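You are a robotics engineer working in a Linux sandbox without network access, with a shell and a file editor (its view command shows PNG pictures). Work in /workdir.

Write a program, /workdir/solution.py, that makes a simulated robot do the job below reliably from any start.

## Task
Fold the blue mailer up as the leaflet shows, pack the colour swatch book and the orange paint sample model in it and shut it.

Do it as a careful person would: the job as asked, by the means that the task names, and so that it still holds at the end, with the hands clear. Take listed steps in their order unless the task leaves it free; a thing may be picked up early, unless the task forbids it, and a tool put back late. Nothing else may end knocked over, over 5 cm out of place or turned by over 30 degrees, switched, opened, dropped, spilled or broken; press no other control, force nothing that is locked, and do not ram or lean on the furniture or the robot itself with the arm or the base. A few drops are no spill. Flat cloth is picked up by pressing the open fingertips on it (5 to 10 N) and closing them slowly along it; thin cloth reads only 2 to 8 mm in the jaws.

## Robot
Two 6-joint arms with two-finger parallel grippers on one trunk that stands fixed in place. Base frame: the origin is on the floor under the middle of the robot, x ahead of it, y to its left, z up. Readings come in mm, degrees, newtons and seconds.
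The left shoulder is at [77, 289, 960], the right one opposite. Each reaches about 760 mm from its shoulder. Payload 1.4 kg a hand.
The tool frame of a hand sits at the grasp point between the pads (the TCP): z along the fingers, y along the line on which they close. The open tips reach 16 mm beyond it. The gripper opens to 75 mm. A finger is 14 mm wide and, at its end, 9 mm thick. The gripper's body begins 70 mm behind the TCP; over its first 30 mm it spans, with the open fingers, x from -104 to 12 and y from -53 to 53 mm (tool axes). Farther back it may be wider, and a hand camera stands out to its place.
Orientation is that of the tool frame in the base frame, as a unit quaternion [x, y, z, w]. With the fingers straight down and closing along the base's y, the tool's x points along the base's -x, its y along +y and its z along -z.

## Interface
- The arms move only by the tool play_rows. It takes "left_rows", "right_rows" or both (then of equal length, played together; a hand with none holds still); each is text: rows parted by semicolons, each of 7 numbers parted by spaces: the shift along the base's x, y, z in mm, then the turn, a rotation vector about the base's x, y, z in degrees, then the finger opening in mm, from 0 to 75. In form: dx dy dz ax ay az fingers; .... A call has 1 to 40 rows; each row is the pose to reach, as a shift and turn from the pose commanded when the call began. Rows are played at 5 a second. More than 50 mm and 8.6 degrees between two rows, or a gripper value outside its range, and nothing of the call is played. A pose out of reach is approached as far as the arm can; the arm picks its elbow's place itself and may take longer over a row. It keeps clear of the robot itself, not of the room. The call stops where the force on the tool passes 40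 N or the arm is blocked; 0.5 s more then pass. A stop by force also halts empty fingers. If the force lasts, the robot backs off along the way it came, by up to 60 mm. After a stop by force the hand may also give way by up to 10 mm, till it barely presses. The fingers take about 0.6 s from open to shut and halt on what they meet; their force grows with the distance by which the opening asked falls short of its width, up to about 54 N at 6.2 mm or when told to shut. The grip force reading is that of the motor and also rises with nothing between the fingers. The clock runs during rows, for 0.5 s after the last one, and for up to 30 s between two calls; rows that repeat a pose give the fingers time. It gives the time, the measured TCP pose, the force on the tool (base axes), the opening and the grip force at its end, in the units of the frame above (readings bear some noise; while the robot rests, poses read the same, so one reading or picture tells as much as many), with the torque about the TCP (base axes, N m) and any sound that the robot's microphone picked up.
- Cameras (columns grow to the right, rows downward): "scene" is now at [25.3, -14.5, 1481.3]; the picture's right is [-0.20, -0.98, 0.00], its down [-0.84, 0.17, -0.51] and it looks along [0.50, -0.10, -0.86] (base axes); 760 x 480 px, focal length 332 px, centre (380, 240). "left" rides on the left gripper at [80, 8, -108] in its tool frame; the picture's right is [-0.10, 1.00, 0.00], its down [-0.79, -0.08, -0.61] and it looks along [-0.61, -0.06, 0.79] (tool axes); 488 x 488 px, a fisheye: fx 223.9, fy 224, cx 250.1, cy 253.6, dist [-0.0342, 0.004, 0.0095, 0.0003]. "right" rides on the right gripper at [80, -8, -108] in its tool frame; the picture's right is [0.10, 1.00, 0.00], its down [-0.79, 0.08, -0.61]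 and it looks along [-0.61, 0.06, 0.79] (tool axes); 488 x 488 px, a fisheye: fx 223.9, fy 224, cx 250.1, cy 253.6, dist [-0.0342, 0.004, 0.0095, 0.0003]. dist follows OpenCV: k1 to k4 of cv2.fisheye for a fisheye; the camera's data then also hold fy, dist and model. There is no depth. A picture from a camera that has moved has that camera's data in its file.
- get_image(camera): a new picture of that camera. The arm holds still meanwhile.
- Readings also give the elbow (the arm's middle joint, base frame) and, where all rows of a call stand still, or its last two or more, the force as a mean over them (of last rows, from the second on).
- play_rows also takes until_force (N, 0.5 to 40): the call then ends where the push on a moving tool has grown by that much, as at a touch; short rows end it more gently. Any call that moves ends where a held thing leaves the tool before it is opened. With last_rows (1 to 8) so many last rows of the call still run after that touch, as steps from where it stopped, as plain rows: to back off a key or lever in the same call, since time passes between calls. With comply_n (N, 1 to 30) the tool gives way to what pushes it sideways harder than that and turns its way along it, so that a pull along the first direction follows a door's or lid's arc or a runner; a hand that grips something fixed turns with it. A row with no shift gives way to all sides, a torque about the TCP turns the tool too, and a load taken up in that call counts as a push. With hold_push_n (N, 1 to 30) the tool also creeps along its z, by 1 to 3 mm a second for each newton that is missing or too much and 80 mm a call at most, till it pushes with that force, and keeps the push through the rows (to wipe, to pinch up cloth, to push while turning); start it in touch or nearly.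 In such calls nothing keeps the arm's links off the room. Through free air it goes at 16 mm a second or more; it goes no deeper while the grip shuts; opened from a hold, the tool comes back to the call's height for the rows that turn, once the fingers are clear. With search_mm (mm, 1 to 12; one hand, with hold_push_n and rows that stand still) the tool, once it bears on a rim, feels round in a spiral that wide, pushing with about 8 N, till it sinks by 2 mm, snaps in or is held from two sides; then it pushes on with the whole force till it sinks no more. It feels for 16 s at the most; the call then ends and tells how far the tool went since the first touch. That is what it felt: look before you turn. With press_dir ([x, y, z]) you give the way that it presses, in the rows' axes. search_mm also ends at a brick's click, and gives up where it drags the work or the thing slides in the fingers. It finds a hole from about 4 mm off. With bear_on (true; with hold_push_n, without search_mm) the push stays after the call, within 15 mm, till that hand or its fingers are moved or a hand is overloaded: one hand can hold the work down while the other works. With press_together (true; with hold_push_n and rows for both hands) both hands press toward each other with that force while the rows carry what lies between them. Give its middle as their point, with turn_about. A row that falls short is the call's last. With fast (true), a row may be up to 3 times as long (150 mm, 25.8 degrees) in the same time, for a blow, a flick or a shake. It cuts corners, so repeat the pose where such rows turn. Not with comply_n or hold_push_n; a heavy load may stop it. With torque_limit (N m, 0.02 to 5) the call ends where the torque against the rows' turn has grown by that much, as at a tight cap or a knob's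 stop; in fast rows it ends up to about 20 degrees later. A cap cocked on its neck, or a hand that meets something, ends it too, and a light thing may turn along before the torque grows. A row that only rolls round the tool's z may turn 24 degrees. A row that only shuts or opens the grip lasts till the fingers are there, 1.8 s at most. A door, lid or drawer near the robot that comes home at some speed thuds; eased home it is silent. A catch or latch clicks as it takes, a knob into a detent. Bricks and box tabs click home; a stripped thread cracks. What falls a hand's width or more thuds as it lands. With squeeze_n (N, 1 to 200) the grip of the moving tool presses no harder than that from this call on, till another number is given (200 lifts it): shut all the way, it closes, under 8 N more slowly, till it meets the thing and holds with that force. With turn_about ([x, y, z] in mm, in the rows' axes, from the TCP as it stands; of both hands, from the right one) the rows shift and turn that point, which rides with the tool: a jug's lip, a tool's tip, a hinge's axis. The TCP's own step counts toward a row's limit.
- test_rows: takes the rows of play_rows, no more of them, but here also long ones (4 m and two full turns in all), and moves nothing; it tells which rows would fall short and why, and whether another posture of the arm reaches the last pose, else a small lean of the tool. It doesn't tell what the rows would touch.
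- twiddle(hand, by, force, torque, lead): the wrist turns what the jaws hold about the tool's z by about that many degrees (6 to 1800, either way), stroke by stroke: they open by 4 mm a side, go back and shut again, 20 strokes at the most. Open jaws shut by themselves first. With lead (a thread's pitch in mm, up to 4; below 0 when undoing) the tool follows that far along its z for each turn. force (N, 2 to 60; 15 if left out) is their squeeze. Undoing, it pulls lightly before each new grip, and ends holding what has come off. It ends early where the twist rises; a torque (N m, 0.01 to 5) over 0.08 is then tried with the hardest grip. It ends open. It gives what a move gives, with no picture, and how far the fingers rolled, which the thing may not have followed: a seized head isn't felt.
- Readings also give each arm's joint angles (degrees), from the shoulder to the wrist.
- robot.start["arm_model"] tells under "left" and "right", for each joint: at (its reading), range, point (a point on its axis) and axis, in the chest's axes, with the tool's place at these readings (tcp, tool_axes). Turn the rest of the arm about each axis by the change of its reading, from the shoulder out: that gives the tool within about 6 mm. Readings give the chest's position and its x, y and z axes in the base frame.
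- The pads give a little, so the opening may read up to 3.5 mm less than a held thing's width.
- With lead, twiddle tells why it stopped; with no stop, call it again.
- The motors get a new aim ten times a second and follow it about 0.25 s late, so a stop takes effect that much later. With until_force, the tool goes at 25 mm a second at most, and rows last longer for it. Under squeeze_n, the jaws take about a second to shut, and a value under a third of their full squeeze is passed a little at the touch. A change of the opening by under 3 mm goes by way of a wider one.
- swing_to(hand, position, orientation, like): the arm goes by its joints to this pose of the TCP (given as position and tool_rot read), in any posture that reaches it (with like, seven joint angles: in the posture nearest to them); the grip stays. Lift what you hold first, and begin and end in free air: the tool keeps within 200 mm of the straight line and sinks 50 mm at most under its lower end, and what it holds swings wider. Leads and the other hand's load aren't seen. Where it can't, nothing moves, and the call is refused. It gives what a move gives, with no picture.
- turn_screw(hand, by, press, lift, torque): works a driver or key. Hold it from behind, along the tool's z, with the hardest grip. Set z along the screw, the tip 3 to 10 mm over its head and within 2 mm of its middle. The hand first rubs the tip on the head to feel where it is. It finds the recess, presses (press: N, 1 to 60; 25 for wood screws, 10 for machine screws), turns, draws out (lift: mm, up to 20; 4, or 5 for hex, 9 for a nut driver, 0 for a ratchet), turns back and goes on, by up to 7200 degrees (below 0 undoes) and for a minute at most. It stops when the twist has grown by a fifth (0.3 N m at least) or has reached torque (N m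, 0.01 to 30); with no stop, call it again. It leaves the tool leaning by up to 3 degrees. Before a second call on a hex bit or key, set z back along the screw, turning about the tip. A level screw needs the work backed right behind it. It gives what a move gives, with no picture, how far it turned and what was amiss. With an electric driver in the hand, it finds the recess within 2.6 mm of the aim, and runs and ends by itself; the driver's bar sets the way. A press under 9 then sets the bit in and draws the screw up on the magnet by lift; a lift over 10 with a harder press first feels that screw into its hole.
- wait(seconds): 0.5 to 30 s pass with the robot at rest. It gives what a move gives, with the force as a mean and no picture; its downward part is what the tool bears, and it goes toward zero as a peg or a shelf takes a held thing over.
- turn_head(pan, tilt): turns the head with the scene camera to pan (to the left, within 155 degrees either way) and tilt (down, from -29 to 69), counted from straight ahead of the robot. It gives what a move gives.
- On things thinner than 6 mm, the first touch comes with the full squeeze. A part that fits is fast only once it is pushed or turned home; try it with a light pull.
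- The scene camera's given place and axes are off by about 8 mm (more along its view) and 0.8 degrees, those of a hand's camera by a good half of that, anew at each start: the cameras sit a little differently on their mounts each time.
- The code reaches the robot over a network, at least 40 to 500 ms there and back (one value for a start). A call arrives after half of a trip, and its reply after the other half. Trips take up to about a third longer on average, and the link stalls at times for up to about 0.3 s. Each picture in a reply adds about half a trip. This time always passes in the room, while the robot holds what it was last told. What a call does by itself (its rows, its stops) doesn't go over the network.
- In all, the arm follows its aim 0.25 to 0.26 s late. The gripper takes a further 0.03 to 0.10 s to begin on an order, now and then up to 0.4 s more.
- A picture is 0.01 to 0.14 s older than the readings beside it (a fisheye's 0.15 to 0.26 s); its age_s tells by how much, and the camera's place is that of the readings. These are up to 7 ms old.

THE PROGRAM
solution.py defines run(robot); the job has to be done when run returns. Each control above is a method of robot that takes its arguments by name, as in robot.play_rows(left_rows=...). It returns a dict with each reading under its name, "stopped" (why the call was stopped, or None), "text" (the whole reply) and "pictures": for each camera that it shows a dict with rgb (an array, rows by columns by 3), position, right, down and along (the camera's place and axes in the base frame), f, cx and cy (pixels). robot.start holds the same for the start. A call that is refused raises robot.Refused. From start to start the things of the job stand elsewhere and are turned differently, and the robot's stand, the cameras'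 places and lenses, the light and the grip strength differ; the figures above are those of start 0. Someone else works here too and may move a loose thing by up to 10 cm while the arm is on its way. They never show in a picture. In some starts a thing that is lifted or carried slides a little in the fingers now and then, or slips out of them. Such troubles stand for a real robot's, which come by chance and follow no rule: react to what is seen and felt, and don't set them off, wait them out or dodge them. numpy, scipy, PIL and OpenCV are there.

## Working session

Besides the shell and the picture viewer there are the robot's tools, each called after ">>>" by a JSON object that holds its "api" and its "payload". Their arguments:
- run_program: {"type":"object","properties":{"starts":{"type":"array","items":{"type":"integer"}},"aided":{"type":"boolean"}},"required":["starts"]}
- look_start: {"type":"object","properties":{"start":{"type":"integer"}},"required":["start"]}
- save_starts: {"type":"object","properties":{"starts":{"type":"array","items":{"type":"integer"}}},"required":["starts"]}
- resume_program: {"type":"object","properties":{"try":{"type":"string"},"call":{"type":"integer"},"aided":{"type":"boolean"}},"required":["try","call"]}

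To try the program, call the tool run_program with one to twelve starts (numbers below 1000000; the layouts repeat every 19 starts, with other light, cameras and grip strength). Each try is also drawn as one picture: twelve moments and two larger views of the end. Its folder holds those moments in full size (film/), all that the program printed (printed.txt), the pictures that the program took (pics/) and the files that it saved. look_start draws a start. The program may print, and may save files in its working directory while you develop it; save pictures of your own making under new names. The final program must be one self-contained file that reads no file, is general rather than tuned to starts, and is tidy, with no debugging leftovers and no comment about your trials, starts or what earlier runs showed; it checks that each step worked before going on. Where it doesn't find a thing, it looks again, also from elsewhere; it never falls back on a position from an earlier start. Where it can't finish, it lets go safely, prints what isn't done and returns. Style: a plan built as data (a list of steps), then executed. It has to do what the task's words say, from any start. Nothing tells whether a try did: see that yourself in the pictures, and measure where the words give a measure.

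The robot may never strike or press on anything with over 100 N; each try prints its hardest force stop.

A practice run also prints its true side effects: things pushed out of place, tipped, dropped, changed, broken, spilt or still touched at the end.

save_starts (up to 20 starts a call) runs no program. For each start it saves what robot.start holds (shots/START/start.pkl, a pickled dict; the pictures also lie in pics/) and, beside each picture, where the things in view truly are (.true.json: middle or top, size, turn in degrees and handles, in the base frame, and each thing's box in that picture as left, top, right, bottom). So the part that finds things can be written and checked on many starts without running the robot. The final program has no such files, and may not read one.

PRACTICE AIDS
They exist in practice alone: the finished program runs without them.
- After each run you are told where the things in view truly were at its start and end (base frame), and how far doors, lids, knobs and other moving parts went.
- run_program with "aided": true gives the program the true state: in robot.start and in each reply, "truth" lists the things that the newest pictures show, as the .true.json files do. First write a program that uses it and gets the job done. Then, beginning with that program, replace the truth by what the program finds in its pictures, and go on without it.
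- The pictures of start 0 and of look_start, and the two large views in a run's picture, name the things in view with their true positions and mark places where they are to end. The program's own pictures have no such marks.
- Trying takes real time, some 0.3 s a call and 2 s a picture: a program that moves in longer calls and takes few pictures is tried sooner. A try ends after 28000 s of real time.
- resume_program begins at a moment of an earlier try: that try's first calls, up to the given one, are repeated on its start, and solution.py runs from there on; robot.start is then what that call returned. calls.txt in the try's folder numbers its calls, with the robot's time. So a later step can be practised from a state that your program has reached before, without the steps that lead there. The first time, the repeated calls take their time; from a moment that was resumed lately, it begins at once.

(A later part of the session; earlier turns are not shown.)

```bash
cd /workdir && cat ways.py
```

```text
from act import *

# ---------------------------------------------------------------- hand poses of the folds
# Poses at one side of the mailer are worked out for its left side; Way.on mirrors them.

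SCOOP = 47  # a finger at this angle slides in under a raised edge
HOLD, LID_HOLD = 13, 11  # the forces with which the holding hand keeps the mailer on the table
# Creases spring back to about 0.6 of the angle that they were held at, so they are bent well beyond square.
FRONT_FOLD, BACK_RAISE, BACK_FOLD, EAR_FOLD, WING_FOLD = 150, 104, 152, 146, 150
FLAP_RAISE, FLAP_FOLD, FLAP_TUCKED, LID_TUCKED = 83, 126, 115, 66
UPRIGHT = 94
OFF_LID = 6  # a hand in the mailer leans this far from the lid
LID_BACK = -12  # this takes the wing out of the way of the hand at the back ear
WALL_LOW = 70  # walls that lean out this far lift their ears clear of the rising side
GRIP = {'front': 25, 'lid': 87, 'flap': 28}  # how far from the crease the fingertips hold
WALL_GRIP, LID_GRIP, FLAP_GRIP = GRIP.values()


def straddle(hinge, inside, lean, gap, press=0):
    """One fingertip on the card inside a crease, the other one beyond the panel's edge."""
    return hinge.way(-inside, CARD / 2 + hinge.corner, 90 + lean, gap, press, pad=1)


def handle_ways(hinge):
    return [straddle(hinge, 9, -2, 75), straddle(hinge, 9, -2, 75).but(55 * Z), straddle(hinge, 5, 38, 56),
            hinge.way(hinge.width + 12, 4, SCOOP, 40, pad=-1), hinge.way(hinge.width + 14, 30, SCOOP, 40, pad=-1),
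            hinge.grip(SCOOP, hinge.width - 20)]


def hinges(name, hand, along, slants, angles=None):
    """Ways to hold a panel toward the hand's own side, leaning to that side, with the gripper's body off the table."""
    return [Hinge(name, -along * SIGN[hand], -slant * SIGN[hand], flip, angles)
            for slant in slants for flip in (1, -1) if slant * SIGN[hand] * flip > -25]


def lid_hinges(hand, back, flat=True):
    """Ways to pinch the lid over the flap's corner, clear of the wing."""
    return [Hinge('lid', -along * SIGN[hand], -slant * SIGN[hand], -SIGN[hand], {'back': back})
            for along, slant in ((36, 32), (36, 42), (54, 64), (54, 75))[:4 if flat else 2]]


def flap_hinges(hand):
    return [Hinge('flap', -25 * SIGN[hand], -slant * SIGN[hand], -SIGN[hand], {'back': 88}) for slant in (32, 45)]


def presser(hinge, press=0):
    """Shut fingers that reach over the front wall and keep the base down."""
    return hinge.way(-38, CARD / 2 + hinge.corner, 70, 0, press).but(-.5 * hinge.origin[0] * X)


def under_flap(toward, angle):
    """A finger that raises the back wall, the lid and the flap as one, by the flap's edge."""
    point = (-48, np.interp(angle, [0, 90], [232, 214]))
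    way = touching(panel_frames({'back': angle}), 'flap', point, leaning(toward, 50))
    return way.but(max(9 - way.at[2], 0) * Z)


def behind_ear(end, wall, angle):
    """A finger that folds an ear in, while the hand keeps clear of the lid's wing and of the other ear."""
    if end == 'front':
        height, axes = -78, leaning(np.interp(angle, [20, 70, 100, 144], [192, 220, 220, 208]), 52, 210)
    else:
        toward = np.interp(angle, [0, 45, 80, 115, 146], [200, 222, 238, 252, 257])
        height, axes = 82, leaning(toward, np.interp(angle, [0, 45, 80, 115, 146], [54, 53, 44, 35, 32]))
    name = f'left {end} ear'
    return touching(panel_frames({end: wall, name: angle}), name, (-122, height), axes)


def at_side(x, z, tilt, gap=0, forward=1, pad=0):
    return Way(vec(x, -12, z), spin(29 * forward * X) @ leaning(180, tilt), gap, 0, pad)


def under_side(angle):
    """A finger that raises the side's three panels as one."""
    return at_side(-88.3 - 100 * cos(angle) - 4 * sin(angle), 100 * sin(angle) - 4 * cos(angle),
                   np.interp(angle, [30, 90], [48, 20]), forward=np.interp(angle, [30, 80], [0, 1]))


def rolling(angle):
    """One finger rolls the inner wall over, while the other one stays outside the outer wall."""
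    x, z = -85 + 42 * sin(angle) - 2 * cos(angle), 61 + 42 * cos(angle) + 2 * sin(angle)
    outer = np.interp(angle, [115, 160], [-108, -91])
    return at_side(x, z, np.interp(angle, [0, 90], [20, 0]), 0 if angle < 40 else x - outer, pad=-1)


def ear_ways(end):
    return [behind_ear(end, 87, angle) for angle in (-15, 60, EAR_FOLD)] + [behind_ear(end, 87, -15).but(vec(-35, 0, 25))]


def side_ways(side):
    return [way.on(side) for way in (*ear_ways('front'), at_side(-235, 10, 48, forward=0), under_side(60), under_side(90))]


def roll_ways(side):
    ways = [under_side(25).but(-30 * X), under_side(60), under_side(90), *map(rolling, (45, 90, 178)), at_side(-85, 90, 0)]
    return [way.on(side) for way in ways]


def behind_wing(angles, angle):
    axes = leaning(np.interp(angle, [20, 155], [182, 240]), 52)
    return touching(panel_frames({**angles, 'left wing': angle}), 'left wing', (-118, 172), axes)


def on_lid(back, lid, radius=45, across=35):
    return touching(panel_frames({'back': back, 'lid': lid}), 'lid', (-across, 112.4 + radius), leaning(185, 40))


def on_flap(back, lid, flap, radius=40, across=3):
    frames = panel_frames({'back': back, 'lid': lid, 'flap': flap})
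    return touching(frames, 'flap', (-across, 212 + radius), leaning(240, 45))


def over_lid(option, tilt, at, gap, front, press=0):
    """Fingers that close from the front to the back; at is the tip of the front (1) or the rear one (-1)."""
    slant, flip = option
    turn = spin(tilt * X)
    return Way(at + turn @ Z * 6.7 * sin(slant), turn @ leaning(180, slant, 90 * flip), gap, press, -front * flip)


def astride(option, back, lid, flap, spare=0):
    """One fingertip on the flap and one on the lid: the gap between them sets the angle of the flap."""
    frames, tilt = panel_frames({'back': back, 'lid': lid, 'flap': flap}), np.clip(back + lid - 126, -8, 26)
    front, normal = into(frames['flap'], (0, 250, -CARD / 2)), frames['lid'][:3, 2]
    gap = (into(frames['lid'], (0, 212, -CARD / 2)) - front) @ normal / (spin(tilt * X) @ Y @ normal)
    return over_lid(option, tilt, front, min(gap + spare, 75), 1)


def shutting(option, lid, press=0):
    """The rear fingertip on the lid, the front one clear of the front wall."""
    return over_lid(option, 10, into(panel_frames({'back': 90, 'lid': lid})['lid'], (0, 176, -CARD / 2)), 75, -1, press)


def backstop(option, press=0):
    """Open fingers that stand on the table, with the back of one of them behind the top of the back wall."""
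    slant, flip = option
    axes = leaning(180, slant, 90 * flip)
    middle = axes @ vec(-19, 0, -58 / cos(slant))
    return Way(vec(-middle[0], 112, 6.7 * sin(slant) - CARD / 2), axes, 75, press)


def item_grip(option, at, yaw, gap=0, roll=0):
    """Fingers across a thing that lies along the azimuth yaw, leaning toward the camera's side."""
    slant, turn = option
    return Way(at + 6.7 * abs(sin(slant)) * Z, spin(roll * X) @ leaning(yaw + turn, slant, yaw + turn - 90), gap)


def place_frame(place, height=TABLE + CARD / 2):
    return frame(spin(Z * place[2]), vec(*place[:2], height))


def reach_room(hand, places, ways):
    """For each place of the mailer, the least room that the poses leave to the arm's limits."""
    turns = Rotation.from_euler('z', places[:, 2:], degrees=True).as_matrix()[:, None]
    tips = (turns @ vec(*[way.tip for way in ways])[..., None])[..., 0]
    tips += np.c_[places[:, :2], np.full(len(places), TABLE)][:, None]
    return solve_joints(hand, tips, turns @ vec(*[way.axes for way in ways]))[1].min(1)


class Need(NamedTuple):
    """Poses that a hand has to reach, in one of several ways."""
    hand: str
    ways: object
    options: list = (None,)
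    limit: object = None  # the room that anything else leaves, for an option and the places

    def rooms(self, places):
        rooms = np.array([reach_room(self.hand, places, self.ways(option)) for option in self.options])
        return np.minimum(rooms, [self.limit(option, places) for option in self.options]) if self.limit else rooms

    def best(self, place):
        return self.options[self.rooms(place[None]).argmax()]


class Grip(NamedTuple):
    """A pinch by which a hand can carry the mailer."""
    hand: str
    hinge: Hinge
    angle: float
    radius: float

    @property
    def way(self):
        return self.hinge.grip(self.angle, self.radius)

    @property
    def entry(self):
        return self.way.but(back=self.hinge.depth(self.radius) + 26)


def plan_move(here, grips, held, hold, needs, crowding, renew):
    """The cheapest way to a place at which the needs are met, by carrying the mailer and changing grip.

    held is the number of the present grip and hold the need of the grip to end with; either may be None.
    With renew, the present grip will not do for that.
    Gives the way as pairs of a grip's number (or None) and a place, and the room left at its end.
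    """
    spans = [here[k] + 15 * np.arange(min(-((here[k] - low) // 15), 0), max((high - here[k]) // 15, 0) + 1)
             for k, (low, high) in enumerate(((290, 545), (-75, 380)))] + [here[2] + np.arange(0, 360, 10)]
    places = np.stack(np.meshgrid(*spans, indexing='ij'), -1)
    cells, places = np.arange(places[..., 0].size).reshape(places.shape[:3]), places.reshape(-1, 3)
    start, crowded, count = abs(places - here).sum(1).argmin(), crowding(places), len(places)
    usable = np.flatnonzero(crowded < crowded[start] + 45)
    links = [(cells[:-1], cells[1:], .3), (cells[:, :-1], cells[:, 1:], .3), (cells, np.roll(cells, 1, 2), .5)]

    def spread(rooms, chosen):
        full = np.full(count, -99.)
        full[chosen] = rooms
        return full

    work, chosen = np.full(count, 99.), usable
    for need in needs:
        work = np.minimum(work, spread(need.rooms(places[chosen]).max(0), chosen))
        chosen = np.flatnonzero(work >= min(work.max(), 10) - 30)
    rooms, edges = np.full((len(grips) + 1, count), -99.), []
    rooms[-1] = -99 if hold else work
    for number, grip in enumerate(grips):
        carrying = spread(reach_room(grip.hand, places[usable], [grip.way]), usable)
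        carrying[start] = max(carrying[start], 1.1) if number == held else carrying[start]
        strain, able = .15 * np.maximum(10 - carrying, 0) + .04 * crowded, np.flatnonzero(carrying > 1)
        for a, b, cost in links:
            a, b = (ends[(carrying[a] > 1) & (carrying[b] > 1)] for ends in (a, b))
            edges.append((a + number * count, b + number * count, cost + (strain[a] + strain[b]) / 2))
        entering = np.minimum(reach_room(grip.hand, places[able], [grip.entry]), carrying[able])
        doors = able[entering > -1]
        edges.append((doors + number * count, doors + len(grips) * count, 5 + np.maximum(8 - entering[entering > -1], 0)))
        if hold and hold.hand == grip.hand and (not renew if number == held else grip.hinge in hold.options):
            holding = reach_room(grip.hand, places[chosen], hold.ways(grip.hinge))
            rooms[number] = np.minimum(work, spread(holding, chosen))
    a, b, cost = map(np.concatenate, zip(*edges))
    effort, before = dijkstra(coo_matrix((cost, (a, b)), (rooms.size, rooms.size)), directed=False,
                              indices=start + count * (len(grips) if held is None else held), return_predecessors=True)
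    route = [(effort + (np.maximum(15 - rooms, 0) + 3 * np.maximum(6 - rooms, 0) + .4 * crowded).ravel()).argmin()]
    while before[route[0]] >= 0:
        route.insert(0, before[route[0]])
    return [(node // count if node // count < len(grips) else None, places[node % count]) for node in route], rooms.flat[route[-1]]


def front_need(hand):
    return Need(hand, lambda hinge: handle_ways(hinge) + [hinge.grip(90, 40)], hinges('front', hand, 55, (-30, -15, 0, 15, 30)))


def wall_need(hand, *angles, rise=0):
    """To hold the front wall at these angles, and to lift the mailer at the first one."""
    return Need(hand, lambda hinge: [hinge.grip(angle, WALL_GRIP) for angle in angles] +
                [hinge.grip(angles[0], WALL_GRIP).but(rise * Z)], hinges('front', hand, 55, (20, 32)))


def by_lid(hinge, back, lid, press=0):
    """The pinch on the lid, with the back wall and the lid at these angles."""
    return hinge.at({'back': back}).grip(lid, LID_GRIP, 0, press)


def lid_need(hand, *angles, flat=True, rise=0):
    """To hold the lid with the back wall and the lid at these pairs of angles, and to lift the mailer at the first."""
    return Need(hand, lambda hinge: [by_lid(hinge, *pair) for pair in angles] + [by_lid(hinge, *angles[0]).but(rise * Z)],
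                lid_hinges(hand, 88, flat))


def back_needs(hand):
    def pusher(toward):
        ways = [under_flap(toward, angle) for angle in (0, 45, 90, BACK_RAISE)]
        return [way.on(OTHER[hand]) for way in (*ways, ways[0].but(-50 * X + 30 * Z))]

    return [wall_need(hand, 45, WALL_LOW, rise=100),
            Need(hand, lambda hinge: [presser(hinge), presser(hinge).but(70 * Z)], hinges('front', hand, 55, (0,))),
            Need(OTHER[hand], pusher, (160, 175, 190)),
            Need(OTHER[hand], lambda hinge: [Grip('', hinge, 0, LID_GRIP).entry], lid_hinges(OTHER[hand], 50))]


VARIANT = {}


def back_ear_needs(side):
    return [lid_need(OTHER[side], (76, 0), (87, LID_BACK)), Need(side, lambda _: [way.on(side) for way in ear_ways('back')])]


def side_needs(side, second):
    hold = lid_need(OTHER[side], (88, 0), rise=70) if second else wall_need(OTHER[side], WALL_LOW, 89, rise=65)
    return [hold, Need(side, lambda _: side_ways(side))]


def roll_needs(side):
    return [lid_need(OTHER[side], (76, 0), (UPRIGHT, 0)), Need(side, lambda _: roll_ways(side))]


def wing_needs(side, angles):
    return [lid_need(OTHER[side], (88, 0), flat=False),
            Need(side, lambda _: [behind_wing(angles, angle).but(out * X).on(side)
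                                  for angle, out in ((-20, -45), (-20, 0), (60, 0), (WING_FOLD, 0))])]


def pack_need(hand, middle, yaw, rest):
    """To pick a thing up, clear of the mailer, and to set it down in it. Options are the grips for both."""
    def picks(option):
        return [item_grip(option[0], middle + (up - TABLE) * Z, yaw) for up in (-4, 70)]

    def limit(option, places):
        pick = picks(option)[0]
        hull = (HAND_BODY @ pick.axes.T + pick.tip)[:, :2] - places[:, None, :2]
        c, s = cos(places[:, 2:]), sin(places[:, 2:])
        beside = np.maximum(abs(c * hull[..., 0] + s * hull[..., 1]) - 130, abs(c * hull[..., 1] - s * hull[..., 0] - 5) - 60)
        return np.minimum((beside.min(1) - 15) / 2, reach_room(hand, np.zeros((1, 3)), picks(option))) - abs(option[0][0]) / 8

    options = [((slant, a), (slant, b)) for slant in (-8, 0, 15, 30) for a in (0, 180) for b in (0, 180)]
    options = [option for option in options if reach_room(hand, np.zeros((1, 3)), picks(option))[0] > 0] or options
    return Need(hand, lambda option: [item_grip(option[1], rest + shift, 0, 0, OFF_LID) for shift in (0, vec(0, -35, 85))], options, limit)


def flap_need(hand):
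    return Need(hand, lambda hinge: [hinge.grip(angle, FLAP_GRIP) for angle in (0, 45, FLAP_RAISE)] +
                [hinge.grip(55, FLAP_GRIP).but(back=55)], flap_hinges(hand))


def tuck_need(hand):
    def ways(option):
        poses = [astride(option, 88, *pair) for pair in ((0, 45), (0, FLAP_FOLD), (30, FLAP_TUCKED), (LID_TUCKED, FLAP_TUCKED))]
        return [way.on(hand) for way in (*poses, poses[0].but(35 * Z), shutting(option, 90))]

    return Need(hand, ways, [(slant, flip) for slant in (20, 30, 40) for flip in (1, -1)],
                lambda option, places: np.full(len(places), 25 - option[0] / 4))


def tuck_needs(hand):
    """The hand tucks the flap in, while the other one holds the lid down or stands behind the mailer."""
    other = OTHER[hand]
    return [Need(other, lambda option: [backstop(option).but(back=back).on(other) for back in (0, 90)],
                 [(0, -1), (10, -1), (20, -1), (0, 1), (10, 1), (20, 1), (30, 1)]),
            Need(other, lambda _: [on_lid(88, lid).on(other) for lid in (25, 88)]),
            Need(hand, lambda _: [way.on(hand) for way in (on_flap(88, 88, 0), on_flap(88, 82, 75), on_flap(88, 52, 30).but(back=30),
                                                           on_flap(88, 60, 112), on_lid(88, 60, 80, 0), on_lid(88, 90, 80, 0))])]
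```

```bash
cd /workdir && cat act.py dev.py solution.py
```

```text
from eye import *

# ---------------------------------------------------------------- moving the robot

TABLE = 740
ROW_SHIFT, ROW_TURN = 44, 8.2


class Trouble(Exception):
    """A step went otherwise than it should."""


class Aim(NamedTuple):
    """A commanded pose in the base frame."""
    tip: np.ndarray
    axes: np.ndarray
    gap: float

    @property
    def tcp(self):
        return self.tip - TIP * self.axes[:, 2]


def between(start, ends, shift, turn):
    """Rows that lead through the aims in steps of at most so many millimetres and degrees."""
    rows = []
    for end in ends:
        swing = rotvec(end.axes @ start.axes.T)
        count = int(max(np.linalg.norm(end.tip - start.tip) / shift, np.linalg.norm(swing) / turn)) + 1
        rows += [Aim(start.tip + share * (end.tip - start.tip), spin(share * swing) @ start.axes,
                     start.gap + share * (end.gap - start.gap)) for share in np.arange(1, count + 1) / count]
        start = end
    return rows


def within_reach(hand, aim):
    """The aim, leaned and shifted as little as it takes for the arm to reach it."""
    probes = np.r_[np.zeros((1, 6)), np.eye(6)]
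    for _ in range(14):
        room = solve_joints(hand, aim.tip + probes[:, :3], spin(probes[:, 3:]) @ aim.axes)[1]
        if room[0] >= 1:
            return aim
        slope = room[1:] - room[0]
        change = np.clip(slope * (1.3 - room[0]) / (slope @ slope + 1e-6), -4, 4)
        aim = Aim(aim.tip + change[:3], spin(change[3:]) @ aim.axes, aim.gap)
    raise Trouble(f'a pose is out of the {hand} arm\'s reach')


class Rig:
    """The robot, moved by poses in the mailer's frame."""

    def __init__(self, robot):
        self.robot, self.reading, self.belief = robot, robot.start, Belief(TABLE)
        self.aims = {hand: self.read(hand) for hand in HANDS}
        self.lag = {hand: np.zeros(6) for hand in HANDS}
        self.holder = self.held_way = self.held_error = None  # the hand that the mailer goes with, and its pose on it
        self.mount_fits, self.heard, self.loaded = {hand: [] for hand in HANDS}, '', None
        self.adrift = set()  # the hands whose commanded pose is known only roughly
        for hand in HANDS:
            view, aim = View(hand, robot.start['pictures'][hand]), self.aims[hand]
            self.belief.nominal[hand] = self.belief.mount[hand] = np.linalg.inv(frame(aim.axes, aim.tip)) @ view.given

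    def call(self, control, **arguments):
        try:
            reply = getattr(self.robot, control)(**arguments)
        except self.robot.Refused as refusal:
            raise Trouble(f'{control} was refused: {refusal}') from refusal
        self.heard += str(reply.get('heard', ''))
        if 'left_position' in reply:
            self.reading = reply
        return reply

    def wait(self, seconds):
        self.call('wait', seconds=seconds)

    def read(self, hand):
        axes = Rotation.from_quat(self.reading[hand + '_tool_rot']).as_matrix()
        return Aim(self.reading[hand + '_position'] + TIP * axes[:, 2], axes, min(max(self.opening(hand), 0), 75))

    def opening(self, hand):
        return self.reading[hand + '_opening']

    def joints(self, hand, aim=None):
        return solve_joints(hand, *(aim or self.read(hand))[:2])[0]

    def true_frame(self, hand):
        tip, axes = hand_pose(hand, self.joints(hand) + self.belief.offsets(hand))
        return frame(axes, tip)

    def where(self, hand):
        """The pose that a hand has, in the mailer's frame."""
        local = np.linalg.inv(self.belief.pose) @ self.true_frame(hand)
        return Way(local[:3, 3], local[:3, :3], self.aims[hand].gap)

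    def local(self, way):
        """A pose in the base frame, in the mailer's frame."""
        return way._replace(at=out_of(self.belief.pose, way.at), axes=self.belief.pose[:3, :3].T @ way.axes)

    def view(self, camera):
        view = View(camera, self.call('get_image', camera=camera)['pictures'][camera])
        if camera in HANDS and len(self.mount_fits[camera]) < 4 and self.opening(camera) > 35:
            change, share = find_mount(view, self.belief.nominal[camera], self.opening(camera))
            if share > .85:
                self.mount_fits[camera].append(change)
                self.belief.mount[camera] = nudged(self.belief.nominal[camera], np.mean(self.mount_fits[camera], 0))
        return view

    def command(self, hand, way, pose=None):
        """The joint angles to command for a pose, given that the joints read wrong and give under a load."""
        pose = self.belief.pose if pose is None else pose
        q, room = solve_joints(hand, into(pose, way.tip), pose[:3, :3] @ way.axes)
        if room < -14:
            raise Trouble(f'a pose is out of the {hand} arm\'s reach')
        if way.press:
            q = q - way.press * jacobian(hand, q, Y * way.pad * way.gap / 2)[2] / JOINT_STIFFNESS
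        return q - self.belief.offsets(hand)

    def aim(self, hand, way, pose=None):
        return Aim(*hand_pose(hand, self.command(hand, way, pose)), way.gap)

    def play(self, hand, aims, shift=36, turn=ROW_TURN, **options):
        rows = [within_reach(hand, row) for row in between(self.aims[hand], aims, shift, turn)]
        while rows:
            start, rows = self.aims[hand], between(self.aims[hand], rows, ROW_SHIFT + .1, ROW_TURN + .1)
            text = ';'.join(' '.join(f'{v:.2f}' for v in (*(row.tcp - start.tcp), *rotvec(row.axes @ start.axes.T),
                                                          np.clip(row.gap, 0, 75))) for row in rows[:40])
            reply = self.call('play_rows', **{hand + '_rows': text}, **options)
            short = next((reply[key] for key in reply if 'out of reach' in key), None)
            cut = reply['stopped'] or short
            last = min(int(cut.split('row ')[1].split()[0]) if cut else 40, len(rows), 40) - 1
            if reply['stopped']:
                self.aims[hand], rows = self.read(hand)._replace(gap=rows[last].gap), rows[last:]
                self.adrift.discard(hand)
                if 'left the tool' not in cut:
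                    raise Trouble(cut)
            elif short:
                self.aims[hand] = self.read(hand)._replace(gap=rows[last].gap)
                self.adrift.add(hand)
                raise Trouble(f'the {hand} arm fell short in {short}')
            else:
                self.aims[hand], rows = rows[last], rows[last + 1:]

    def regain(self, hand):
        """Makes sure of the commanded pose, by commanding outright the one that the hand has."""
        if hand in self.adrift:
            self.aims[hand] = self.read(hand)._replace(gap=self.aims[hand].gap)
            self.call('swing_to', hand=hand, position=self.aims[hand].tcp.tolist(),
                      orientation=Rotation.from_matrix(self.aims[hand].axes).as_quat().tolist())
            self.adrift.discard(hand)

    def go(self, hand, *ways, steady=False, **pace):
        """Goes through poses. With steady, it keeps making up for what the joints gave way when last eased."""
        self.lag[hand] = self.lag[hand] * steady
        self.play(hand, [Aim(*hand_pose(hand, self.command(hand, way) + self.lag[hand]), way.gap) for way in ways], **pace)

    def ease(self, hand, *ways, keep=.85):
        """Goes pose by pose, each time making up for what the soft joints gave way at the last one."""
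        for way in ways:
            self.track()
            lag = keep * (self.joints(hand, self.aims[hand]) - self.joints(hand))
            self.lag[hand] = lag * min(1, 9 / max(abs(lag).max(), 1e-6))
            self.go(hand, way, steady=True, shift=14, turn=6)

    def held_place(self):
        """Where the mailer is, going by the holding hand alone."""
        held = self.true_frame(self.holder)
        turn = held[:3, :3] @ self.held_way.axes.T
        yaw = np.arctan2(turn[1, 0] - turn[0, 1], turn[0, 0] + turn[1, 1]) / RAD
        return vec(*(held[:3, 3] - spin(Z * yaw) @ self.held_way.tip)[:2], yaw)

    def track(self):
        """Lets the believed mailer go along with the hand that holds it."""
        if self.holder:
            place = self.held_place()
            self.belief.mean[Belief.PLACE] = place + spin(Z * place[2]) @ self.held_error

    def anchor(self):
        if self.holder:
            place = self.held_place()
            error = self.belief.place - place
            self.held_error = spin(-Z * place[2]) @ vec(*error[:2], wrap(error[2]))

    def clearance(self, hand, path, gap, frames):
        """The least room between a hand on a path of joint angles and the card, the table and the other hand."""
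        hull, other = hand_points(max(gap, self.opening(hand)), 120 * (hand == self.loaded)), self.true_frame(OTHER[hand])
        poses = [hand_pose(hand, q + self.belief.offsets(hand)) for q in path]
        points = np.concatenate([hull @ axes.T + tip for tip, axes in poses])
        others = into(other, vec((0, 0, 0), (-30, 0, -60), (-44, 0, -120), (-44, 0, -180), (70, 0, -130)))
        return min(card_distance(points, frames), points[:, 2].min() - TABLE - 25,
                   np.linalg.norm(points[:, None] - others, axis=2).min() - 70)

    def travel(self, hand, way, pose=None):
        """Goes through free air by the joints, rising on the way as far as it takes to clear the mailer."""
        start, end, frames = self.joints(hand, self.aims[hand]), self.command(hand, way, pose), self.belief.frames()
        gap, count, routes = max(way.gap, self.aims[hand].gap), int(abs(end - start).max() / 9) + 2, []
        enough = min(20, self.clearance(hand, [start, end], gap, frames) - 4)
        for rise, inward in itertools.product((0, 50, 110, 180, 250), (0, 60, 140)):
            def raised(q, share):
                tip, axes = hand_pose(hand, q)
                return solve_joints(hand, tip + share * (rise * Z + inward * unit((arm_root(hand) - tip) * (1, 1, 0))), axes)

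            shares = np.linspace(0, 1, int(np.hypot(rise, inward) / 35) + 2)[1:-1]
            path, room = zip(*[raised(start, share) for share in shares],
                             *[raised(start + share * (end - start), 1) for share in np.linspace(0, 1, count + 1)],
                             *[raised(end, share) for share in shares[::-1]])
            if min(room) > min(2, room[0] - 1 if rise + inward == 0 else 2) - 4:
                routes.append((self.clearance(hand, path, gap, frames), path))
                if routes[-1][0] > enough:
                    break
        if not routes:
            raise Trouble(f'the {hand} arm has no way there')
        path = [*max(routes, key=lambda route: route[0])[1], end]
        gaps = np.linspace(self.aims[hand].gap, way.gap, len(path))
        self.play(hand, [Aim(*hand_pose(hand, q), g) for q, g in zip(path, gaps)], shift=ROW_SHIFT)

    def park(self, hand):
        tip = vec(270, 400 * SIGN[hand], 930)
        self.regain(hand)
        if np.linalg.norm(self.aims[hand].tip - tip) > 45:
            self.travel(hand, Way(tip, spin(Z * 25 * SIGN[hand]) @ DOWN, self.aims[hand].gap), np.eye(4))

    def touch_down(self, hand, way):
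        """Sets both fingertips on the card, and learns from that how high they truly are."""
        way = way._replace(at=way.tip, pad=0)
        self.ease(hand, way.but(5 * Z))
        self.go(hand, way, *[way.but(press=8)] * 3, steady=True, shift=6)
        q, rows, misses = self.joints(hand) + self.belief.offsets(hand), np.zeros((2, len(self.belief.mean))), []
        tip, axes = hand_pose(hand, q)
        for row, pad in zip(rows, (1, -1)):
            offset = Y * pad * way.gap / 2
            row[Belief.JOINTS[hand]] = row[Belief.POSTURE[hand]] = jacobian(hand, q, offset)[2]
            row[Belief.HEIGHT] = -1
            misses.append(into(self.belief.pose, way.tip + way.axes @ offset)[2] - (tip + axes @ offset)[2])
        self.belief.observe(rows, np.clip(misses, -5, 5), .6)
        return misses
"""development hooks: truth, logging, dry runs"""
import glob, copy, os, re, sys, pickle, contextlib, traceback, json
from job import *
np.set_printoptions(precision=1, suppress=True, linewidth=200)
TRUE = {'front': 'front wall', 'back': 'back wall', 'lid': 'lid', 'flap': 'tuck flap'}
SHORT = {'front': 'F', 'back': 'B', 'lid': 'lid', 'flap': 'fl'}
for s in HANDS:
    for a, b, c in (('front ear', 'front ear', 'fe'), ('back ear', 'back ear', 'be'), ('outer', 'outer wall', 'o'), ('top', 'wall top', 't'), ('inner', 'inner wall', 'i'), ('wing', 'lid wing', 'w')):
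        TRUE[f'{s} {a}'] = f'{s} {b}'; SHORT[f'{s} {a}'] = s[0] + c
LAY={0:((473,72,-33),(483,-290),(714,-79),238),1:((414,288,150),(344,-154),(650,-18),212),2:((333,200,-67),(428,-204),(657,-66),209),3:((411,312,-73),(467,-37),(689,52),234),4:((452,178,-66),(565,-257),(734,-140),292),5:((428,197,-106),(488,-260),(702,-92),234),6:((481,114,-77),(439,-228),(740,8),330),7:((377,293,-120),(530,-124),(724,-44),228),8:((421,258,-178),(321,-143),(689,-2),202),9:((462,254,-53),(515,-42),(730,40),234),10:((439,159,-115),(492,-192),(702,-120),244),11:((512,85,43),(438,-191),(756,-76),273),12:((490,245,-73),(508,-141),(766,65),340),13:((310,294,-123),(444,-134),(666,17),190),14:((427,276,-70),(468,-93),(724,100),292),15:((366,271,-47),(305,0),(586,8),177),16:((379,108,-80),(571,-200),(695,-162),292),17:((429,126,138),(391,-288),(650,-120),190),18:((461,132,-63),(504,-222),(740,-56),324)}
def ints(v): return ' '.join('%.0f' % x for x in v)
import act
_wr=act.within_reach; NUDGED={}
def wr(hand,aim):
    out=_wr(hand,aim); d=np.linalg.norm(rotvec(out.axes@aim.axes.T))+np.linalg.norm(out.tip-aim.tip)
    if d>3:
        w=[t.name+':%d'%t.lineno for t in traceback.extract_stack() if t.filename.endswith('job.py')][-2:]; k=' '.join(w); NUDGED[k]=max(NUDGED.get(k,0),round(d))
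    return out
act.within_reach=wr
class Hooks:
    oracle = True
    def __init__(s, robot):
        s.dry = getattr(robot, 'dry', False) is True; s.truth = {}; s.log = []; s.n = 0; s.looks = []
        s.heed(robot.start); s.marks = {}; s.resumed = None
        if not s.dry and robot.start['t'] > 5:
            best = []
            for f in sorted(glob.glob(f'/workdir/runs/*_start{start_number()}/marks2.pkl')):
                best += [(abs(m['reading']['t'] - robot.start['t']) + sum(abs(np.array(m['reading'][h + '_position']) - robot.start[h + '_position']).sum() for h in HANDS), f, m) for m in pickle.load(open(f, 'rb')).values()]
            e, f, m = min(best, key=lambda b: b[0]); print('resumed', f, m['step'], m['n'], 'off', round(e, 1))
            s.__dict__.update({k: v for k, v in m.items() if k != 'truth'}); s.robot, s.reading, s.resumed = robot, robot.start, m['step']
            s.truth = {**m['truth'], **s.truth}; return
        super().__init__(robot)
        if s.oracle and s.truth: s.tell()
    def command(s, hand, way, pose=None): return super().command(hand, way._replace(press=0) if s.dry else way, pose)
    def heed(s, r):
        for t in r.get('truth') or []: s.truth[t['name'].replace('blue mailer ', '')] = t
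    def call(s, control, **k):
        r = super().call(control, **k); s.n += 1; s.heed(r)
        s.log.append((control, k, {a: b for a, b in r.items() if a != 'pictures'}))
        for l in r.get('text', '').split('\n'):
            if re.search('click|sound|heard|thud|crack|microph', l): print(s.n, 'SOUND', l[:100])
        if r.get('stopped') and 'left the tool' not in r['stopped']: print(s.n, 'STOP', r['stopped'][:75])
        return r
    def true_state(s):
        m = s.truth['blue mailer']; return vec(*m['centre'][:2], m['yaw']), {k: s.truth[v]['now'] for k, v in TRUE.items() if v in s.truth}
    def tell(s):
        p, a = s.true_state(); b = s.belief; b.assume(Belief.PLACE, p, vec(.4, .4, .35)); b.assume(Belief.HEIGHT, 741.25, .1)
        for k, v in a.items(): b.assume(Belief.CREASE[k], v, .6)
    def look(s, camera):
        s.track()
        if s.dry: s.n += 1; s.robot.r['t'] += 2; return 1
        v = s.view(camera); b = s.belief
        s.looks.append(dict(n=s.n, cam=camera, pic=s.last_pic, mean=b.mean.copy(), cov=b.cov.copy(), mount=dict(b.mount), nominal=b.nominal, truth=dict(s.truth), reading={k: x for k, x in s.reading.items() if k not in ('pictures', 'truth', 'text')}))
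        s.tell(); old = s.where(camera).at if camera in HANDS else 0; sh = b.fit(v)
        if sh < .6 or camera in HANDS and abs(s.where(camera).at - old).max() > 7: print(s.n, 'look', camera, '%.2f' % sh, (s.where(camera).at - old) if camera in HANDS else '')
        s.anchor(); return sh
    def view(s, camera):
        get = s.robot.get_image
        class R:
            def __getattr__(_, n): return getattr(real, n)
            def get_image(_, **k): r = get(**k); s.last_pic = r['pictures'][camera]; return r
        real = s.robot; s.robot = R()
        try: return super().view(camera)
        finally: s.robot = real
    def crowding(s, P):
        _, tr, lf, ed = LAY[start_number() % 19]; T = panel_frames(s.belief.angles)
        pts = lambda names: np.concatenate([into(T[n], np.c_[PANELS[n].outline, 0 * PANELS[n].outline[:, 0]]) for n in names])
        Rm = Rotation.from_euler('z', P[:, 2:], degrees=True).as_matrix()[:, None, :2, :2]; W = lambda p: (Rm @ p[None, :, :2, None])[..., 0] + P[:, None, :2]
        a = pts(PANELS); low = W(a[a[:, 2] < 30]); b = W(pts(['base'])); a = W(a); up = lambda v: np.maximum(v, 0)
        return up(a[..., 0].max(1) - lf[0] + 10) + up(165 - a[..., 0].min(1)) + up(ed + 5 - b[..., 0].min(1)) + up(112 - abs(low - tr).max(2).min(1))
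    def find_item(s, name, hand=None):
        if hand and not s.dry: s.look(hand)
        t = s.truth[{'book': 'colour swatch book', 'model': 'orange paint sample model'}[name]]; return vec(*t['centre']), t['yaw']
    said = {}
    def note(s, tag, hand=None):
        if s.dry: return print(' ', tag) if tag.startswith('station') and os.environ.get('V') else None
        if tag.startswith('station'): return
        out = f'{s.n} {tag}'
        if hand:
            f = s.belief.pose[:3, :3].T @ s.reading.get(hand + '_mean force', s.reading[hand + '_force'])
            out += f' {hand[0]}[{ints(s.where(hand).at)}] F[{ints(f)}] op{s.opening(hand):.0f}'
        if 'blue mailer' in s.truth:
            p, a = s.true_state(); d = s.belief.pose[:2, :2].T @ (p[:2] - s.belief.place[:2]); m = s.truth['blue mailer']
            out += f' err[{ints(d)} y{wrap(p[2] - s.belief.place[2]):.0f}]' + (f' z{m["centre"][2] - 741:.0f} t{m["tilt"]}' if m['tilt'] or m['centre'][2] > 743 else '')
            ch = {k: v for k, v in a.items() if abs(v - s.said.get(k, 0)) > 2.5 or tag.isupper() and abs(v) > 2.5}; s.said = {**s.said, **ch}
            out += ' | ' + ' '.join(f'{SHORT[k]}={v:.0f}' for k, v in ch.items())
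            if tag in ('END', 'SET', '== book', '== model'):
                for n in ('colour swatch book', 'orange paint sample model'):
                    t = s.truth[n]; out += f' {n[:3]}[{ints(out_of(place_frame(p), vec(*t["centre"])))} y{wrap(t["yaw"] - p[2]):.0f} t{t.get("tilt")}]'
        print(out)
    def mark(s, step):
        if s.dry: return
        s.wait(.5); m = copy.deepcopy({k: v for k, v in s.__dict__.items() if k not in ('robot', 'log', 'looks', 'marks', 'last_pic', 'resumed', 'reading')})
        s.marks[s.n] = dict(m, step=step, reading={k: v for k, v in s.reading.items() if k not in ('pictures', 'truth', 'text')})
    def save(s):
        pickle.dump(s.marks, open('marks2.pkl', 'wb')); print('marks', ' '.join(f'{m["step"]}:{n}' for n, m in s.marks.items()).replace('left ', 'l').replace('right ', 'r'))
        pickle.dump(s.log, open('log.pkl', 'wb')); pickle.dump(s.looks, open('looks.pkl', 'wb'))
def start_number(): return int(os.environ.get('ST') or re.findall(r'start(\d+)', os.getcwd())[-1])
def main(robot, cls, fs):
    j = type('Dev', (Hooks, cls), {})(robot); f = fs[start_number()] if isinstance(fs, dict) else fs
    NUDGED.clear()
    if j.dry: f(j); return print('  nudged',NUDGED) if NUDGED else None
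    with open('log.txt', 'w', buffering=1) as o, contextlib.redirect_stdout(o):
        try: f(j)
        except BaseException as e:
            print('FAILED', repr(e)[:200], [f'{t.name}:{t.lineno}' for t in traceback.extract_tb(e.__traceback__)[1:]])
            try: j.note('END'); j.view('scene')
            except BaseException: pass
        finally:
            print('t', j.reading['t'], NUDGED); j.save()
            if not os.environ.get('SEE'): robot.turn_head(pan=150, tilt=-25)
import sys; sys.path.insert(0,'/workdir')
from dev import *
def survey(j):
    j.park(LEFT); j.look('scene'); j.travel(RIGHT,Way(vec(400,0,860),leaning(221,15,131),75),np.eye(4)); j.look(RIGHT); j.park(RIGHT)
PLAN=[('front',Job.fold_front,(),{'front':(60,120)}),('back',Job.fold_back,(),{'back':(38,100)}),('set back',Job.set_back,(),{'back':(70,115)})]
for s in (LEFT,RIGHT):
    PLAN+=[(f'{s} {e} ear',Job.fold_ear,(s,e),{f'{s} {e} ear':(72 if s==LEFT else 76,100)}) for e in ('back','front')]+[(s+' raise',Job.raise_side,(s,),{s+' outer':(27,100)}),(s+' side',Job.roll_side,(s,),{s+' outer':(80,100),s+' inner':(75,105)})]
PLAN+=[('book',Job.pack,('book',),{}),('model',Job.pack,('model',),{})]+[(s+' wing',Job.fold_wing,(s,),{s+' wing':(75,115)}) for s in (RIGHT,LEFT)]
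PLAN+=[('flap',Job.fold_flap,(),{'flap':(38,130)}),('tuck',Job.tuck,(),{'flap':(84,130),'lid':(60,100)}),('shut',Job.shut,(),{})]
LAST='shut'
def whole(j):
    n=start_number(); VARIANT.update({'lean':(-2.5,-4.5,-1,-3.5) if n%2 else (-3.5,-2,-4.5,-1),'wing':150 if n%3 else 142,'tucked':115 if n%2 else 120})
    plan=PLAN; names=[p[0] for p in plan]
    if j.resumed: j.look('scene'); j.note('RESUMED')
    else: survey(j)
    for name,f,args,want in plan[names.index(j.resumed or 'front'):names.index(LAST)+1]:
        j.mark(name)
        for k in range(2):
            try: f(j,*args)
            except Trouble as e:
                if j.dry: raise
                print('TROUBLE',name,str(e)[:90],[f'{t.name}:{t.lineno}' for t in traceback.extract_tb(e.__traceback__)[1:3]]); j.view('scene'); j.back_off(); j.look('scene'); j.note('AFTER')
                if not want: continue
            if j.dry: break
            if name in('tuck','shut'): j.wait(10)
            j.look('scene'); a=j.true_state()[1]; j.note(name.upper() if name in('right side','tuck','shut') else '== '+name)
            if all(lo<=a[n]<=hi for n,(lo,hi) in want.items()): break
        else:
            if 'wing' not in name and 'ear' not in name: raise Trouble('gave up '+name)
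    j.mark((names+['end'])[names.index(LAST)+1])
    if j.holder: j.park(j.let_go())
    j.wait(30); j.view('scene') if not j.dry else 0; j.note('END')
def run(robot): main(robot,Job,whole)
```

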